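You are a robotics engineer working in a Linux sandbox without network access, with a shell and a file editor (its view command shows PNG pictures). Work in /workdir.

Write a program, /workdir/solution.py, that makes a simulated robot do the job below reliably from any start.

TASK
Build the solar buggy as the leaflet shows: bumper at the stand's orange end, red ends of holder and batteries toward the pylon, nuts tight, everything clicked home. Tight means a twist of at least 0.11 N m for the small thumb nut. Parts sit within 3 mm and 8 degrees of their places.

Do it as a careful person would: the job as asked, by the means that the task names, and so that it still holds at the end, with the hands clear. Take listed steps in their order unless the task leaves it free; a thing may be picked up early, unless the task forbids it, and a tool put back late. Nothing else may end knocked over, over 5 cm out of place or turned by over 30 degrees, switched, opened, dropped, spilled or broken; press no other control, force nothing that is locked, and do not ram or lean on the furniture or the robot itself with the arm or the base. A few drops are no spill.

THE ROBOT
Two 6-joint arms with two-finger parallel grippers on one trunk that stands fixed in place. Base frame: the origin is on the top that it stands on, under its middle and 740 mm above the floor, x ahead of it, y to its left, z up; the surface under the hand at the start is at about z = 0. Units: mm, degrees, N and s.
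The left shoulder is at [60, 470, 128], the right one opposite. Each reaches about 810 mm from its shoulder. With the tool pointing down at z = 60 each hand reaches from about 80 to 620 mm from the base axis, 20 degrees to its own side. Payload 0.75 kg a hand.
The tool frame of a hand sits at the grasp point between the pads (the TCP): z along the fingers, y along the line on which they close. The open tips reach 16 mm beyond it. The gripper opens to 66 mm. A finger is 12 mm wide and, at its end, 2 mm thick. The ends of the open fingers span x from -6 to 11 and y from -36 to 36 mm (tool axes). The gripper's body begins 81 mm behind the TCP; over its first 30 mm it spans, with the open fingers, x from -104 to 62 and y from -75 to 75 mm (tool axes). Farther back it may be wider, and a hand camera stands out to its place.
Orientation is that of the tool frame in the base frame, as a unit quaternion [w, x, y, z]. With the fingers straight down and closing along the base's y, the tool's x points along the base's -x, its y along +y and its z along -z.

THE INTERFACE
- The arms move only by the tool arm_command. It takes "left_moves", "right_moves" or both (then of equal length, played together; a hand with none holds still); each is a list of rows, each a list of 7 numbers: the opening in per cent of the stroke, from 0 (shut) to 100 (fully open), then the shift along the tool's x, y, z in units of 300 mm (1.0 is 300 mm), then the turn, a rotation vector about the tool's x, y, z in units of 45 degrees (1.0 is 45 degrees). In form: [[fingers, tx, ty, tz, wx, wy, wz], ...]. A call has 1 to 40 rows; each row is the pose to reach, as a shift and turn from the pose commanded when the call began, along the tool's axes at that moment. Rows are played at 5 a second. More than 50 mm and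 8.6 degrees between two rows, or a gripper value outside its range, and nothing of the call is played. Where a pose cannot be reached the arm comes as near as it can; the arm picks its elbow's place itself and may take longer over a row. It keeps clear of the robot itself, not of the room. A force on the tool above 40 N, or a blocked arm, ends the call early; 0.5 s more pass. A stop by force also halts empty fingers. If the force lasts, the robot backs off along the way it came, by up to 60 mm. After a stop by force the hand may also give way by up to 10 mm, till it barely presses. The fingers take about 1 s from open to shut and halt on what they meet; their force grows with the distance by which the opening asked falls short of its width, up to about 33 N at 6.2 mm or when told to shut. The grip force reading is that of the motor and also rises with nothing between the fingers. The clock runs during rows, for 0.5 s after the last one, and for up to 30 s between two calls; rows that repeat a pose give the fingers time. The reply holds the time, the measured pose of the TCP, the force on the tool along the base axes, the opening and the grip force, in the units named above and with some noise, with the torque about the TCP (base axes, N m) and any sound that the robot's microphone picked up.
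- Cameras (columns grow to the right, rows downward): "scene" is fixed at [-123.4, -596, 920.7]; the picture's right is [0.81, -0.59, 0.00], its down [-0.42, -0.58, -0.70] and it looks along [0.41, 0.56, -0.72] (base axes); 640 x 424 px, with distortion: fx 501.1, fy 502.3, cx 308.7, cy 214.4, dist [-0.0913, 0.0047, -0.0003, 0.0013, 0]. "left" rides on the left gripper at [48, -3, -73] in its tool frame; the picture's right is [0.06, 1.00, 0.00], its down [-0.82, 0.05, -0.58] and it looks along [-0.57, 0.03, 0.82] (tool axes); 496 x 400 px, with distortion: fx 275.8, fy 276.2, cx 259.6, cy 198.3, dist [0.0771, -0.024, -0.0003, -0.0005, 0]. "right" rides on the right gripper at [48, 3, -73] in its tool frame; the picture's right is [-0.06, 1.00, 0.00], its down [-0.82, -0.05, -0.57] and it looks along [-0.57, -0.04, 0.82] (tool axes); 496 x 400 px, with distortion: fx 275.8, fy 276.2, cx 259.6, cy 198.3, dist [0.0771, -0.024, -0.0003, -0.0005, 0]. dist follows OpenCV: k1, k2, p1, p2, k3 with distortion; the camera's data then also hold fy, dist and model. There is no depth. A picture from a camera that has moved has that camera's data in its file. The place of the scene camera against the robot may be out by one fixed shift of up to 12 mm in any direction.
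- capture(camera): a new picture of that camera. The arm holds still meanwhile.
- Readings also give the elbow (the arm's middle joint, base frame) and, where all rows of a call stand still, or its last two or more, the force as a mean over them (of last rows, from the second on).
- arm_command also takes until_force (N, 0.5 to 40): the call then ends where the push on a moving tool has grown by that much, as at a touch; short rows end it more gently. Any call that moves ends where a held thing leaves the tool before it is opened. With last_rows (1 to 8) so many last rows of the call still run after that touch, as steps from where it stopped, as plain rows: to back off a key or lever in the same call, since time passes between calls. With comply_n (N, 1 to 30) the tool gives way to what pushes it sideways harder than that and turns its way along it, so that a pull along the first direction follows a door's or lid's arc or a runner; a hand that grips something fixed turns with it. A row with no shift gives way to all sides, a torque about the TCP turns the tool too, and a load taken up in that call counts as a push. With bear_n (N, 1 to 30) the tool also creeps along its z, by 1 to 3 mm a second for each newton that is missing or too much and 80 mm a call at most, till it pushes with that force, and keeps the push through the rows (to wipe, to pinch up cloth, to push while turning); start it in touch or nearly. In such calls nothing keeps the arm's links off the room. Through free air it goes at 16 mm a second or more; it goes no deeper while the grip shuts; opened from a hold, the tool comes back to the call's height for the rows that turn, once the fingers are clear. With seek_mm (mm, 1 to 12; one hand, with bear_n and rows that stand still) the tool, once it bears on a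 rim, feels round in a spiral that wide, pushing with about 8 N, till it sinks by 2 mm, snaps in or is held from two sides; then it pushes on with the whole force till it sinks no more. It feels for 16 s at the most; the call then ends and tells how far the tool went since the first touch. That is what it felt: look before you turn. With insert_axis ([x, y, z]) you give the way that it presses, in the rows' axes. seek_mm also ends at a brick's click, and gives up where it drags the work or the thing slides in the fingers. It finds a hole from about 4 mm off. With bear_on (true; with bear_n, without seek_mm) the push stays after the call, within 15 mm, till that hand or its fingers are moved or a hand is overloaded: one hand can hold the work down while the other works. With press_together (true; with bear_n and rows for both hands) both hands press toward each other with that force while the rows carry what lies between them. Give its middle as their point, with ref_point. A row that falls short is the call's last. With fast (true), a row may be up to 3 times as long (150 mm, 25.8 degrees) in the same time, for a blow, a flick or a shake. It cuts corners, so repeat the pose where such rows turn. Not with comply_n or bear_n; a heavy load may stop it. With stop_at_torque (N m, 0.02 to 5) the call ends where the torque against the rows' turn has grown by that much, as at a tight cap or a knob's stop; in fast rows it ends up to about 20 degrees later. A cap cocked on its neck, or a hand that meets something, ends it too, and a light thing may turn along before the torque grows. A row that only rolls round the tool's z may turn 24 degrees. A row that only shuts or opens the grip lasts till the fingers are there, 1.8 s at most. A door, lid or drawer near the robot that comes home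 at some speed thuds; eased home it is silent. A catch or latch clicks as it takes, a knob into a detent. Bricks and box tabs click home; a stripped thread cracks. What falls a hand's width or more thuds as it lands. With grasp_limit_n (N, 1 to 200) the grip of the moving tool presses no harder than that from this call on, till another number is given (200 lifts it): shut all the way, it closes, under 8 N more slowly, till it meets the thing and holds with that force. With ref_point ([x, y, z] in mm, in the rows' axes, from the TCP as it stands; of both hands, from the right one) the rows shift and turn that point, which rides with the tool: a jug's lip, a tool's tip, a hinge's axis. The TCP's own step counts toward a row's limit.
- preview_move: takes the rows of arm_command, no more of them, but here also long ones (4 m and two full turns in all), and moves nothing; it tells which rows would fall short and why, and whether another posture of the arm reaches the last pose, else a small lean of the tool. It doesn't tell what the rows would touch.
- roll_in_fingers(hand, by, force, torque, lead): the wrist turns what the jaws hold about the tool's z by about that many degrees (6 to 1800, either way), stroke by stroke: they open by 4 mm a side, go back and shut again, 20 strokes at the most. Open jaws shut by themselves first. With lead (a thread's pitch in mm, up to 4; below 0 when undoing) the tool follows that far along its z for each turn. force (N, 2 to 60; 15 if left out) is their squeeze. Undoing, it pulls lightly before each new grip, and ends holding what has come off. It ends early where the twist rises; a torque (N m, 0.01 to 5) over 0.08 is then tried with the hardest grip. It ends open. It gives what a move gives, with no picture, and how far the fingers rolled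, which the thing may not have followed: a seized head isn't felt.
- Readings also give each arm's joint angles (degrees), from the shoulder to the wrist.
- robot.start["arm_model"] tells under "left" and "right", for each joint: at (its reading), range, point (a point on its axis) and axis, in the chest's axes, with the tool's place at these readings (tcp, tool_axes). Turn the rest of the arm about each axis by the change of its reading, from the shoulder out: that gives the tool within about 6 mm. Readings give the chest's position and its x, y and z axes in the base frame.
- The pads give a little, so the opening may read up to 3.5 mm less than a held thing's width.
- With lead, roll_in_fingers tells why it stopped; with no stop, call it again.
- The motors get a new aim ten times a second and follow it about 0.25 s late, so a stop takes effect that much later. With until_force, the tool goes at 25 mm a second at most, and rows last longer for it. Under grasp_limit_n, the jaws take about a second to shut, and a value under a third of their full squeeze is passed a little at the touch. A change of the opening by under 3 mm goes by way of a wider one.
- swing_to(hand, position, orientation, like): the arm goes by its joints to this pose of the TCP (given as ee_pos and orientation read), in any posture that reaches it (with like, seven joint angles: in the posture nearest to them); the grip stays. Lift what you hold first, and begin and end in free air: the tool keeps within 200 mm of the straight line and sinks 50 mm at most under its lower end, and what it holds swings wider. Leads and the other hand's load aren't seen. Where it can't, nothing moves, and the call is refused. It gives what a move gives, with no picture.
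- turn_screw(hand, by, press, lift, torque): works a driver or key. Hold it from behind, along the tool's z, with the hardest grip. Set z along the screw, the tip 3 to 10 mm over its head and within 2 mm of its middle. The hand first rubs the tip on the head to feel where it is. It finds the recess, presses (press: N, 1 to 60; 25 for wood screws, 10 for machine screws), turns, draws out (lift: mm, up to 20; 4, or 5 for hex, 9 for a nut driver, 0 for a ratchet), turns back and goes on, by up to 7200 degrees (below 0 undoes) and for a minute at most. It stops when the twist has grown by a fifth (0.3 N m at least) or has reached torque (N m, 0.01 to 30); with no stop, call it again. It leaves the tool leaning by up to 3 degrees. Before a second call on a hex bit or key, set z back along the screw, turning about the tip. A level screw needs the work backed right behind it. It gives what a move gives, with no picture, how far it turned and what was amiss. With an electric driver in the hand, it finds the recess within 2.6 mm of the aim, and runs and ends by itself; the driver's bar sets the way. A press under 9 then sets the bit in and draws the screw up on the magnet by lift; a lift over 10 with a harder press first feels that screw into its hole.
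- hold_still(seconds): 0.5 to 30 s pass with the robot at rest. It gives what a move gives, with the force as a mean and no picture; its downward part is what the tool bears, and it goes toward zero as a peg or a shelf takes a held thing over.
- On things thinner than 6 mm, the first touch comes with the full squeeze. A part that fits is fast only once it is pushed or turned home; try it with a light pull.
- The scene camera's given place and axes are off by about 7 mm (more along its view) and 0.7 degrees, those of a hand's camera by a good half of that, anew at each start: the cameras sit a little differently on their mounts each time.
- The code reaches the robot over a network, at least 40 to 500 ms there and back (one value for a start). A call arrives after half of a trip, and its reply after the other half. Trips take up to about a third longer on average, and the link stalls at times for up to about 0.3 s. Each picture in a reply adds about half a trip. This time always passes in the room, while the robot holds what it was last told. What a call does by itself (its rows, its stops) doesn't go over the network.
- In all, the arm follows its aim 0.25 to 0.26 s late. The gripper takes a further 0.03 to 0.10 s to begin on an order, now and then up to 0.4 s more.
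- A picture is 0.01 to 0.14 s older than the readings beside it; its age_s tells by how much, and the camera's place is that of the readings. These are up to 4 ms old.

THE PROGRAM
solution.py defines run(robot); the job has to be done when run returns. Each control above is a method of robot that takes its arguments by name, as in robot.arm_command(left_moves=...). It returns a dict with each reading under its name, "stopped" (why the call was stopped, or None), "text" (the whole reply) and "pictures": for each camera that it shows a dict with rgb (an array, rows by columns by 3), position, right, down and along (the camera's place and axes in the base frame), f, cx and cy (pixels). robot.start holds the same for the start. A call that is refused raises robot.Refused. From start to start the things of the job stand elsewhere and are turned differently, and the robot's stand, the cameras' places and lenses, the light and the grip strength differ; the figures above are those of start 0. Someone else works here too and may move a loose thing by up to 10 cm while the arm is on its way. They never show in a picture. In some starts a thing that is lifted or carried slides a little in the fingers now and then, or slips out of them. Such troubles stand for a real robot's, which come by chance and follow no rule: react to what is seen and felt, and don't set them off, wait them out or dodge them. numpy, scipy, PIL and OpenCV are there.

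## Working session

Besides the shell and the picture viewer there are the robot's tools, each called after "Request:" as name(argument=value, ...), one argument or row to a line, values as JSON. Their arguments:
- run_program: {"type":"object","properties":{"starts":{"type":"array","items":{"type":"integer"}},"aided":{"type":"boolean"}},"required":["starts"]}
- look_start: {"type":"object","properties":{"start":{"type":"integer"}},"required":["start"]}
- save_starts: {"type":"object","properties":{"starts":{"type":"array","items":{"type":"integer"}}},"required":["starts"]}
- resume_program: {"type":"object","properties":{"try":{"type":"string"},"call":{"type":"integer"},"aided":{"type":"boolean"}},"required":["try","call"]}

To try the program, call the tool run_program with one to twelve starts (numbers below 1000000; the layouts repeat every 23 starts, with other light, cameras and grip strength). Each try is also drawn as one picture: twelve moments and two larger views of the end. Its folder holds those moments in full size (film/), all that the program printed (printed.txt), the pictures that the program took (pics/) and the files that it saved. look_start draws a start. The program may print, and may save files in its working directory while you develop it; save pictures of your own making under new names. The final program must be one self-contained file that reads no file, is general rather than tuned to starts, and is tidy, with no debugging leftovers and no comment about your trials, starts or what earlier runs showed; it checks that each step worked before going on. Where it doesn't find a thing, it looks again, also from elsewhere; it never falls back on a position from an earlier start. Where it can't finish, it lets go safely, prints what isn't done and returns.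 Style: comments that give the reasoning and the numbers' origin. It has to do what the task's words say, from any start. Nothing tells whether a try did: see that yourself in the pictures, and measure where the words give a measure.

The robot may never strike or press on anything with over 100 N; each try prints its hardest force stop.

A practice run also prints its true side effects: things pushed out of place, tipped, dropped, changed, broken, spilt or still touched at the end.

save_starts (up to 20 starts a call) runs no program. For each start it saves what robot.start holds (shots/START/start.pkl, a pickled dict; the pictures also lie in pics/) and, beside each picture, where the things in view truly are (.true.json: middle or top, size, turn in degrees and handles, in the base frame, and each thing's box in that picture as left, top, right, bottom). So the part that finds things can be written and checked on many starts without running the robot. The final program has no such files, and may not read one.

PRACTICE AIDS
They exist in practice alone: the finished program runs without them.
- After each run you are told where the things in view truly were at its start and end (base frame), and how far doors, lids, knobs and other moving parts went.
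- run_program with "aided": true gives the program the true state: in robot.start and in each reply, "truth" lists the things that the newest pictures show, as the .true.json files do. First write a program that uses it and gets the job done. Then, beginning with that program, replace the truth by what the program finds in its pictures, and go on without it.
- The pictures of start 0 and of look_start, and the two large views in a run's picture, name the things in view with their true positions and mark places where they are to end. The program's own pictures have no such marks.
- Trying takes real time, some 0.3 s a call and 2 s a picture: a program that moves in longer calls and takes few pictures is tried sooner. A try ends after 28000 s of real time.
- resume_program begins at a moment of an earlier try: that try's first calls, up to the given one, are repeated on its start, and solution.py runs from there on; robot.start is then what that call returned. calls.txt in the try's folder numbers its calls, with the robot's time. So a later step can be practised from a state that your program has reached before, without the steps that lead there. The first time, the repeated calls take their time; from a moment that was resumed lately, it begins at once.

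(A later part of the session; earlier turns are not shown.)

```bash
cd /workdir; ls; ls src exp tmp; wc -l src/*.py exp/*.py; cat build.py
```

```text
build.py
exp
pics
runs
shots
solution.py
src
start0
tmp
exp:
dev.py
hyst.py
hyst2.py
orbit.py
prop.py
steps.py
survey.py

src:
a_geometry.py
b_solids.py
c_parts.py
d_vision.py
e_arm.py
f_world.py
g_plan.py
h_table.py
i_build.py

tmp:
T_axle.pkl
T_battery.pkl
T_buggy.pkl
T_clip.pkl
T_holder.pkl
T_motor.pkl
T_nut.pkl
T_panel.pkl
T_pylon.pkl
T_spacer.pkl
T_switch.pkl
ba0.pkl
ba6.pkl
c1.py
c2.py
cal.pkl
cam.py
cams.pkl
chart.pkl
core.py
data.py
dry.py
fake.py
fing.py
fing2.py
kin.py
m.png
m1.png
m2.png
mont.py
mounts.pkl
obs.pkl
par.pkl
par2.pkl
plot.py
prop.npy
propT.pkl
s1.py
s2.py
s3.py
s4.py
s5.py
s6.py
s7.py
sh2.py
shapes.py
show.py
v1.py
v2.py
v3.py
v4.py
v5.py
w1.py
w2.py
w3.py
w4.py
w5.py
w6.py
x1.py
x2.py
x3.py
x4.py
x5.py
x6.py
y1.py
y2.py
y3.py
y4.py
y5.py
y6.py
y7.py
y8.py
    86 src/a_geometry.py
   143 src/b_solids.py
   159 src/c_parts.py
   303 src/d_vision.py
   233 src/e_arm.py
   354 src/f_world.py
   302 src/g_plan.py
   159 src/h_table.py
   264 src/i_build.py
    51 exp/dev.py
    25 exp/hyst.py
    32 exp/hyst2.py
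    28 exp/orbit.py
    22 exp/prop.py
     8 exp/steps.py
    29 exp/survey.py
  2198 total
"""build.py                       -> final solution (dev lines stripped)
build.py exp/x.py [last] [run state]  -> dev solution, optionally resuming from runs/<run>/state_<state>.pkl"""
import glob,sys,re,pickle,zlib,base64
src=''.join(open(f).read() for f in sorted(glob.glob('src/[a-y]_*.py')))
if len(sys.argv)==1:
    src=open('src/_head.py').read()+src+open('src/z_run.py').read()
    src=''.join(l for l in src.splitlines(True) if not l.rstrip().endswith('# dev'))
else:
    state=None
    if len(sys.argv)>3:
        raw=open(glob.glob(f'runs/{sys.argv[3]}*')[0]+f'/state_{sys.argv[4]}.pkl','rb').read();state=base64.b64encode(zlib.compress(raw));print('resume call',pickle.loads(raw)['n'])
    src+=f'\nSTATE={state!r}\nLAST={int(sys.argv[2]) if len(sys.argv)>2 else 99}\n'+open('exp/dev.py').read()+open(sys.argv[1]).read()
open('solution.py','w').write(src);compile(src,'s','exec')
```

```bash
cd /workdir; cat src/a_geometry.py src/b_solids.py src/c_parts.py
```

```text
import functools
import itertools
import math

import cv2
import numpy as np
from scipy.spatial import ConvexHull
from scipy.spatial.transform import Rotation

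# ------------------------------------------------------------------ geometry
# A pose is a 4 x 4 matrix in mm. A twist is (shift in mm, rotation vector in
# radians), both along the axes of the pose that it changes.

DEG = math.pi / 180


def unit(v):
    v = np.asarray(v, float)
    return v / np.maximum(np.linalg.norm(v, axis=-1, keepdims=True), 1e-12)


def turn(rotvec):
    return cv2.Rodrigues(np.asarray(rotvec, float))[0]


def rotvec(matrix):
    return Rotation.from_matrix(matrix[:3, :3]).as_rotvec()


def pose(position=(0, 0, 0), axes=None):
    out = np.eye(4)
    out[:3, 3] = position
    if axes is not None:
        out[:3, :3] = axes
    return out


def shift(x=0.0, y=0.0, z=0.0):
    return pose((x, y, z))


def spin(axis, degrees):
    return pose(axes=turn(np.eye(3)["xyz".index(axis)] * degrees * DEG))


def inverse(t):
    return pose(-t[:3, :3].T @ t[:3, 3], t[:3, :3].T)


def apply(t, points):
    return np.asarray(points, float) @ t[:3, :3].T + t[:3, 3]


def twisted(t, twist):
    return t @ pose(twist[:3], turn(twist[3:]))


def twist_between(a, b):
    d = inverse(a) @ b
    return np.r_[d[:3, 3], rotvec(d)]


def carry_twist(t):
    """Maps a twist of a frame to the twist of a second one fixed in it at t."""
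    r, (x, y, z) = t[:3, :3].T, t[:3, 3]
    out = np.zeros((6, 6))
    out[:3, :3] = out[3:, 3:] = r
    out[:3, 3:] = -r @ np.array([[0, -z, y], [z, 0, -x], [-y, x, 0]])
    return out


def spread(mm, degrees):
    """Covariance of a twist from its standard deviations."""
    return np.diag(np.r_[np.ones(3) * mm, np.ones(3) * degrees * DEG] ** 2)


def heading(t):
    return math.degrees(math.atan2(t[1, 0], t[0, 0]))


def on_table(x, y, yaw, z=0.0):
    return shift(x, y, z) @ spin("z", yaw)


def angle_between(a, b):
    return math.degrees(math.acos(np.clip(unit(a) @ unit(b), -1, 1)))


# -------------------------------------------------------------------- solids
# Every thing is a union of boxes and cylinders. A piece is (round?, pose of
# its middle, half sizes, paint); a cylinder's axis is its own z.

# Paints as (red, green, blue), white balanced, with the table at 170.
PAINTS = {
    "table": (170, 170, 170), "teal": (52, 125, 125), "orange": (205, 115, 55),
    "blue": (70, 110, 190), "yellow": (205, 170, 45), "pink": (195, 115, 145),
    "purple": (105, 60, 145), "green": (60, 145, 80), "red": (190, 60, 60),
    "black": (62, 62, 66), "hole": (25, 25, 25), "white": (195, 195, 195),
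    "steel": (150, 150, 152), "slate": (105, 115, 130), "wood": (200, 175, 130),
    "cell": (75, 90, 120), "grey": (125, 125, 130), "brass": (150, 125, 75), "pale": (180, 180, 180),
}
PAINT_INDEX = {name: k for k, name in enumerate(PAINTS)}
# Brightness and two colour differences: linear, so that blur leaves edges in place.
TO_FEATURES = np.array([[1 / 3, 1 / 3, 1 / 3], [0.7, -0.7, 0], [0.4, 0.4, -0.8]], np.float32)
PAINT_FEATURES = np.array(list(PAINTS.values()), np.float32) @ TO_FEATURES.T


def box(x, y, z, paint, frame=np.eye(4)):
    """Each of x, y, z is a range, or a number for a range symmetric about 0."""
    ends = np.array([(-v, v) if np.isscalar(v) else sorted(v) for v in (x, y, z)], float)
    return [(False, frame @ pose(ends.mean(1)), (ends[:, 1] - ends[:, 0]) / 2, paint)]


def rod(axis, through, span, radius, paint):
    """A cylinder along x, y or z; through gives its place on the other two axes."""
    low, high = (-span, span) if np.isscalar(span) else sorted(span)
    middle = np.insert(np.array(through, float), "xyz".index(axis), (low + high) / 2)
    lay = {"x": spin("y", 90), "y": spin("x", -90), "z": np.eye(4)}[axis]
    return [(True, pose(middle) @ lay, np.array([radius, radius, (high - low) / 2]), paint)]


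def bore(x, y, z, radius):
    """A hole shows as a dark disc on the face that it opens in."""
    return rod("z", (x, y), (z - 0.02, z + 0.02), radius, "hole")


def moved(pieces, t):
    return [(is_round, t @ frame, half, paint) for is_round, frame, half, paint in pieces]


def mirrored(pieces, axes):
    """The pieces together with their mirror images across the named axes."""
    for axis in axes:
        flip = np.diag([-1.0 if name == axis else 1.0 for name in "xyzw"])
        pieces = pieces + [(r, flip @ frame @ np.diag([-1.0, 1, 1, 1]), half, paint)
                           for r, frame, half, paint in pieces]
    return pieces


class Solid:
    def __init__(self, pieces):
        self.round = np.array([p[0] for p in pieces])
        self.frames = np.array([p[1] for p in pieces])
        self.halves = np.array([p[2] for p in pieces])
        self.paints = np.array([PAINT_INDEX[p[3]] for p in pieces])
        signs = np.array(list(itertools.product((-1, 1), repeat=3)))
        self.corners = np.concatenate([apply(f, signs * h) for f, h in zip(self.frames, self.halves)])
        self.low, self.high = self.corners.min(0), self.corners.max(0)
        self.middle = (self.low + self.high) / 2
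        self.radius = np.linalg.norm(self.high - self.low) / 2
        self._fixed_edges = {}

    @staticmethod
    def _line(a, b, step):
        count = max(1, round(np.linalg.norm(b - a) / (3 * step)))
        along = (np.arange(3 * count) + 0.5) / (3 * count)
        return a + along[:, None] * (b - a), np.tile(unit(b - a), (3 * count, 1))

    def edges(self, eye, step):
        """Points about a step apart on all edges, in runs of three, and their tangents."""
        if step not in self._fixed_edges:
            found = []
            for is_round, frame, half in zip(self.round, self.frames, self.halves):
                if is_round:
                    count = 3 * max(6, round(2 * math.pi * half[0] / (3 * step)))
                    a = np.arange(count) * 2 * math.pi / count
                    tangent = np.c_[-np.sin(a), np.cos(a), 0 * a] @ frame[:3, :3].T
                    for z in (-half[2], half[2])[bool(half[2] < 0.1):]:
                        rim = np.c_[half[0] * np.cos(a), half[0] * np.sin(a), 0 * a + z]
                        found.append((apply(frame, rim), tangent))
                    continue
                for k, u, v in itertools.product(range(3), (-1, 1), (-1, 1)):
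                    thin = half[(k + 1) % 3] < 0.1 and u < 0 or half[(k + 2) % 3] < 0.1 and v < 0
                    if half[k] > 0.7 * step and not thin:
                        ends = [np.roll([s, u, v], k) * half for s in (-1, 1)]
                        found.append(self._line(*apply(frame, ends), step))
            self._fixed_edges[step] = [tuple(np.concatenate(v) for v in zip(*found))] if found else []
        found = list(self._fixed_edges[step])
        for frame, half in zip(self.frames[self.round], self.halves[self.round]):
            x, y, _ = apply(inverse(frame), eye)
            if half[2] > 0.7 * step and math.hypot(x, y) > half[0]:
                for side in (-1, 1):
                    a = math.atan2(y, x) + side * math.acos(half[0] / math.hypot(x, y))
                    ends = [(half[0] * math.cos(a), half[0] * math.sin(a), s * half[2]) for s in (-1, 1)]
                    found.append(self._line(*apply(frame, ends), step))
        return [np.concatenate(v) for v in zip(*found)]

    def cast(self, eye, rays):
        """First hit of unit rays from the eye: distance (inf for none), paint and normal."""
        depth = np.full(len(rays), np.inf)
        paint, normal = np.zeros(len(rays), int), np.zeros((len(rays), 3))
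        to_middle = self.frames[:, :3, 3] - eye
        reach = (to_middle ** 2).sum(1) - (self.halves ** 2).sum(1)
        along = rays @ to_middle.T
        ray, piece = np.nonzero(along * np.abs(along) >= reach - 1e6 * (reach < 0))
        if not len(ray):
            return depth, paint, normal
        axes, half, is_round = self.frames[piece, :3, :3], self.halves[piece], self.round[piece]
        o = -np.einsum("mij,mi->mj", self.frames[:, :3, :3], to_middle)[piece]
        d = np.einsum("nij,ni->nj", axes, rays[ray])
        d[np.abs(d) < 1e-9] = 1e-9
        near, far = (-o - half * np.sign(d)) / d, (-o + half * np.sign(d)) / d
        a, b = (d[:, :2] ** 2).sum(1), (o[:, :2] * d[:, :2]).sum(1)
        square = b * b - a * ((o[:, :2] ** 2).sum(1) - half[:, 0] ** 2)
        root = np.sqrt(np.maximum(square, 0))
        near[is_round, :2] = ((-b - root) / a)[is_round, None]
        far[is_round, :2] = ((-b + root) / a)[is_round, None]
        enter = near.max(1)
        hits = np.flatnonzero((enter < far.min(1)) & (enter > 0))
        hits = hits[np.argsort(-enter[hits])]
        first = np.full(len(rays), -1)
        first[ray[hits]] = hits
        seen = first >= 0
        k = first[seen]
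        face = near[k].argmax(1)
        local = -np.eye(3)[face] * np.sign(d[k])
        wall = is_round[k] & (face < 2)
        local[wall] = unit((o[k] + d[k] * enter[k, None])[wall] * [1, 1, 0])
        depth[seen], paint[seen] = enter[k], self.paints[piece[k]]
        normal[seen] = np.einsum("nij,nj->ni", axes[k], local)
        return depth, paint, normal

    def distance(self, points):
        """How far each point lies outside (negative: inside)."""
        local = np.einsum("mij,nmi->nmj", self.frames[:, :3, :3], points[:, None] - self.frames[:, :3, 3])
        over = np.abs(local) - self.halves
        over[:, self.round, 0] = np.hypot(*local[:, self.round, :2].transpose(2, 0, 1)) - self.halves[self.round, 0]
        over[:, self.round, 1] = -1e3
        return (np.linalg.norm(np.maximum(over, 0), axis=2) + np.minimum(over.max(2), 0)).min(1)


# --------------------------------------------------------------------- parts
# Sizes in mm, measured from close pictures of the kit. Each part's origin is the
# middle of its underside, with x toward the bumper once it is built in.

# A finger is a wedge: rows of (z, x from, x to, thickness) in the tool frame.
FINGER = [(16, -1.4, 8.6, 2), (-20, -14.4, 16, 17.5), (-48, -25.3, 30.7, 23), (-66, -30.3, 34.7, 24)]


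class Rest:
    """A way to lie on the table: the pose, the paint that shows best, and the least turn that looks the same."""

    def __init__(self, t, key, symmetry):
        self.pose, self.key, self.symmetry = t, key, symmetry


class Kind:
    """colours: the paints that tell it apart, the plainest first. symmetry: the least turn about its z
    that leaves it the same (0: any). rolls: the axis of a part that may lie rolled by any angle."""

    def __init__(self, name, pieces, colours, symmetry, count=1, raised=0.0, rolls=None):
        self.name, self.solid, self.colours, self.count = name, Solid(pieces), colours.split(), count
        self.pieces, self.symmetry = pieces, symmetry
        self.rests = [Rest(shift(z=raised), colours.split()[0], symmetry)]
        self.twins = [spin("z", angle) for angle in range(0, 360, symmetry or 360)]
        self.axis = "z" if symmetry == 0 else rolls

    def may_fall(self, *downs, key=None):
        """Adds the rests that a dropped part can come to: the hull's stable faces toward these directions."""
        faces = ConvexHull(self.solid.corners)
        for down in downs:
            corners = faces.points[faces.simplices]
            areas = np.linalg.norm(np.cross(corners[:, 1] - corners[:, 0], corners[:, 2] - corners[:, 0]), axis=1)
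            face = faces.equations[np.argmax(areas * (faces.equations[:, :3] @ down > 0.95))]
            axis = np.cross(face[:3], (0, 0, -1))
            tipped = pose(axes=turn((unit(axis) if axis.any() else np.eye(3)[0]) * angle_between(face[:3], (0, 0, -1)) * DEG))
            x, y, _ = apply(tipped, self.solid.middle)
            self.rests.append(Rest(shift(-x, -y, -face[3]) @ tipped, key or self.colours[0], self.symmetry if down[2] else 360))

    def rolled(self, degrees):
        """A turn about the axis of a round part."""
        through = self.solid.middle * [0, 0, 1]
        return pose(through) @ spin(self.axis, degrees) @ pose(-through)

    def nearest_twin(self, t, reference):
        """Of the poses that look like t, the one nearest the reference."""
        options = [t @ twin for twin in self.twins]
        if self.axis:
            i, j = np.roll([1, 2, 0], -"xyz".index(self.axis))[:2]
            offs = [option[:3, :3].T @ reference[:3, :3] for option in options]
            options = [option @ self.rolled(math.atan2(r[j, i] - r[i, j], r[i, i] + r[j, j]) / DEG)
                       for option, r in zip(options, offs)]
        return max(options, key=lambda option: (option[:3, :3] * reference[:3, :3]).sum())


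def pocket(x, half_x, half_y, top):
    """Its rim is bevelled inside, which leads a part in from about 1.5 mm off."""
    walls = [piece for thick, z in ((2.1, top - 1.4), (0.9, top))
             for piece in mirrored(box((half_x - thick, half_x), half_y, (DECK, z), "teal"), "x")
             + mirrored(box(half_x - thick, (half_y - thick, half_y), (DECK, z), "teal"), "y")]
    return moved(walls, shift(x))


DECK, BLOCK_TOP, POST_TOP, STAND_TOP = 3.9, 17.9, 55.0, 20.0
FRONT_AXLE, REAR_AXLE, BUMPER_PEGS, SWITCH_POCKET, PYLON_POCKET, BAY, POST = 85.5, -96.5, 107.4, 60.2, -68.6, -2.6, 42.0

AXLE_BLOCKS = (mirrored(box((3.2, 11.9), (20, 28), (DECK, BLOCK_TOP), "teal") + box((0, 3.2), (20, 28), (DECK, 9), "teal"), "xy")
               + rod("z", (8, 24), (BLOCK_TOP, 23.4), 1.8, "teal") + rod("z", (-8, -24), (BLOCK_TOP, 23.4), 1.8, "teal"))
CHASSIS = Kind("chassis", (
    box(116, 29, (0, DECK), "teal") + box((100.1, 114.4), 28.1, (DECK, DECK + 0.04), "orange")
    + mirrored(rod("z", (BUMPER_PEGS, 16), (DECK, 13.2), 2.3, "teal") + box((BAY - 33.7, BAY + 33.7), (26.3, 29), (DECK, 11.7), "teal")
               + box((-56, 51.8), (8.8, 11.3), (DECK, DECK + 0.04), "orange"), "y")
    + moved(AXLE_BLOCKS, shift(FRONT_AXLE)) + moved(AXLE_BLOCKS, shift(REAR_AXLE))
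    + pocket(SWITCH_POCKET, 8.5, 13.7, 9.3) + pocket(PYLON_POCKET, 12.6, 14.8, 11.7)
    + moved(mirrored(rod("z", (20, 0), (DECK, 11.3), 2.3, "teal") + rod("z", (POST, 0), (DECK, 42), 2.5, "teal")
                     + rod("z", (POST, 0), (42, POST_TOP), 2.5, "steel"), "x"), shift(BAY))), "teal orange", 360)


def stand_end(sign, paint):
    return (box((sign * 117.4, sign * 119.5), 32.5, (STAND_TOP, 25.8), paint)
            + mirrored(box((sign * 60, sign * 117.4), (30.5, 32.5), (STAND_TOP, 25.8), paint), "y")
            + box((sign * 119.5, sign * 132.4), 7.8, (0, 2), "steel"))


STAND = Kind("stand", box((-119.5, 90.4), 32.5, (0, STAND_TOP), "wood") + box((90.4, 119.5), 32.5, (0, STAND_TOP), "orange")
             + stand_end(1, "orange") + stand_end(-1, "grey"), "wood orange", 360)
WHEEL = 21.6
AXLE = Kind("axle", moved(rod("y", (0, 0), 17.9, 6, "yellow") + rod("y", (0, 0), 35.9, 1.5, "steel") + mirrored(
    rod("y", (0, 0), (35.9, 45.4), WHEEL, "black") + rod("y", (0, 0), (35.85, 45.45), 15, "yellow"), "y"),
    shift(z=WHEEL)), "yellow black", 180, count=2, rolls="y")
KEEPER = Kind("keeper", box(12, 28, (0, 10), "blue") + bore(8, 24, 10, 2.1) + bore(-8, -24, 10, 2.1), "blue", 180, count=2)
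BUMPER = Kind("bumper", box(7, 28, (0, 14), "orange") + mirrored(bore(0, 16, 14, 2.6), "y"), "orange", 180)
SWITCH = Kind("switch", box(5.9, 10.9, (0, 14.9), "black") + box(4, 7, (14.9, 17.7), "red"), "red black", 180)
HOLDER = Kind("holder", (
    box(29.4, 25, (0, 2.2), "black") + mirrored(box((13.2, 29.4), 7.5, (2.2, 9.1), "black") + bore(20, 0, 9.1, 2.9), "x")
    + mirrored(box((13.1, 29.4), (23, 25), (2.2, 9.1), "black") + box((26, 29.4), (7.5, 23), (2.2, 9.1), "black"), "xy")
    + mirrored(box((26, 29.4), (7.5, 22.6), (9.1, 17.7), "black") + box((-29.4, -26), (7.5, 22.6), (9.1, 17.7), "red")
               + box((-22.2, -13.8), (13.9, 16.3), (2.2, 2.24), "white") + box((-19.2, -16.8), (10.9, 19.3), (2.2, 2.24), "white"), "y")),
    "black red", 360)
BATTERY = Kind("battery", rod("x", (0, 7), (-15, 24.8), 7, "green") + rod("x", (0, 7), (-23.4, -15), 7, "red"),
               "green red", 360, count=2, rolls="x")
SPACER = Kind("spacer", rod("z", (0, 0), (0, 36), 7, "pink") + bore(0, 0, 36, 2.9), "pink", 0, count=2)
PANEL = Kind("panel", (
    box(52, 27.9, (0, 3.5), "black") + mirrored(bore(POST, 0, 3.5, 3), "x") + box(33.6, 25.2, (3.5, 3.65), "cell")
    + mirrored(box((7.7, 9.3), (1, 24), (3.65, 3.7), "white") + box((24.8, 26.4), (1, 24), (3.65, 3.7), "white"), "xy")),
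    "cell", 180, raised=12.0)
NUT = Kind("nut", rod("z", (0, 0), (0, 3.2), 4.5, "orange") + rod("z", (0, 0), (3.2, 13.1), 10.3, "orange") + bore(0, 0, 13.1, 2.8),
           "orange", 0, count=2)
PYLON = Kind("pylon", (
    box(9.9, 11.9, (0, 9.6), "pale") + box(6.6, 7.7, (9.6, 57.7), "pale") + box(15.8, 14, (57.7, 60.3), "white")
    + mirrored(box((6.5, 15.8), (10.7, 14), (60.3, 65.5), "white") + box((13.1, 15.8), (5.7, 10.7), (60.3, 67), "white"), "xy")),
    "white", 180)


def motor_body(span, paint):
    return box(span, 6.6, (0, 15), paint) + mirrored(rod("x", (2.4, 7.5), span, 7.5, paint), "y")


MOTOR = Kind("motor", (
    motor_body((-12.4, 7.6), "slate") + motor_body((7.6, 12.4), "black") + box((12.4, 14.8), 4.3, (2.7, 12.3), "black")
    + rod("x", (0, 7.5), (-14.3, -12.4), 3, "slate") + rod("x", (0, 7.5), (-17, -14.3), 3, "brass")
    + rod("x", (0, 7.5), (-23.9, -17), 0.95, "white") + mirrored(box((-5, 1.7), (1.7, 4.1), (15, 15.04), "hole"), "y")), "slate black", 360)
CLIP = Kind("clip", box(5.9, 13.5, (15.5, 18.4), "yellow") + mirrored(box(5.9, (10.5, 13.5), (0, 15.5), "yellow"), "y"), "yellow", 180)


def petal(rim, middle):
    """A twisted blade: narrow strips along its rim, and a disc that fills it."""
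    pieces = moved(rod("z", (0, 0), 0.5, 11, "purple"), pose(middle, turn([0.22, 0.1, 0])))
    for a, b in zip(np.array(rim), np.array(rim[1:])):
        along, normal = unit(b - a), unit(np.cross(b - a, middle - a))
        pieces += box((0, np.linalg.norm(b - a)), (0, 6.5), 0.5, "purple", pose(a, np.c_[along, np.cross(normal, along), normal]))
    return pieces


PETAL = petal([(9.7, 2, 5.5), (32.8, 5.3, 1.2), (34.1, 9.8, 2), (31.7, 20, 4.7), (27, 28.5, 6.7), (20.3, 34.3, 7.9),
               (13.6, 35.9, 8.2), (8.4, 32.6, 8.3), (4.7, 25.4, 8.4), (1.6, 10.4, 7.8)], np.array([17.5, 18, 6.2]))
PROPELLER = Kind("propeller", rod("z", (0, 0), (0, 9), 10.5, "purple") + rod("z", (0, 0), (9, 12), 6.5, "purple")
                 + [piece for k in range(4) for piece in moved(PETAL, spin("z", 90 * k))], "purple", 90)

ON_END, ON_SIDE, UPSIDE_DOWN = (1, 0, 0), (0, 1, 0), (0, 0, 1)
KEEPER.may_fall(UPSIDE_DOWN, ON_END)
BUMPER.may_fall(ON_END)
SWITCH.may_fall(ON_END, ON_SIDE, key="black")
HOLDER.may_fall(UPSIDE_DOWN)
SPACER.may_fall(ON_END)
PANEL.may_fall((0, 0, -1))
NUT.may_fall(UPSIDE_DOWN, ON_END)
PYLON.may_fall(ON_END, ON_SIDE)
CLIP.may_fall(ON_END, ON_SIDE, UPSIDE_DOWN)

# Large and plain ones first: what they cover can't be mistaken for a later one.
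PARTS = [CHASSIS, AXLE, PANEL, PROPELLER, KEEPER, HOLDER, BATTERY, BUMPER, SPACER, NUT, CLIP, SWITCH, PYLON, MOTOR]
LEAFLET_LEAN = 63.0


def leaflet(width):
    """The sheet and the space under it, from the middle of its front edge."""
    return Kind("leaflet", box((0, 330), width / 2, (-130, 0), "white", spin("y", -LEAFLET_LEAN)), "paper", 360)
```

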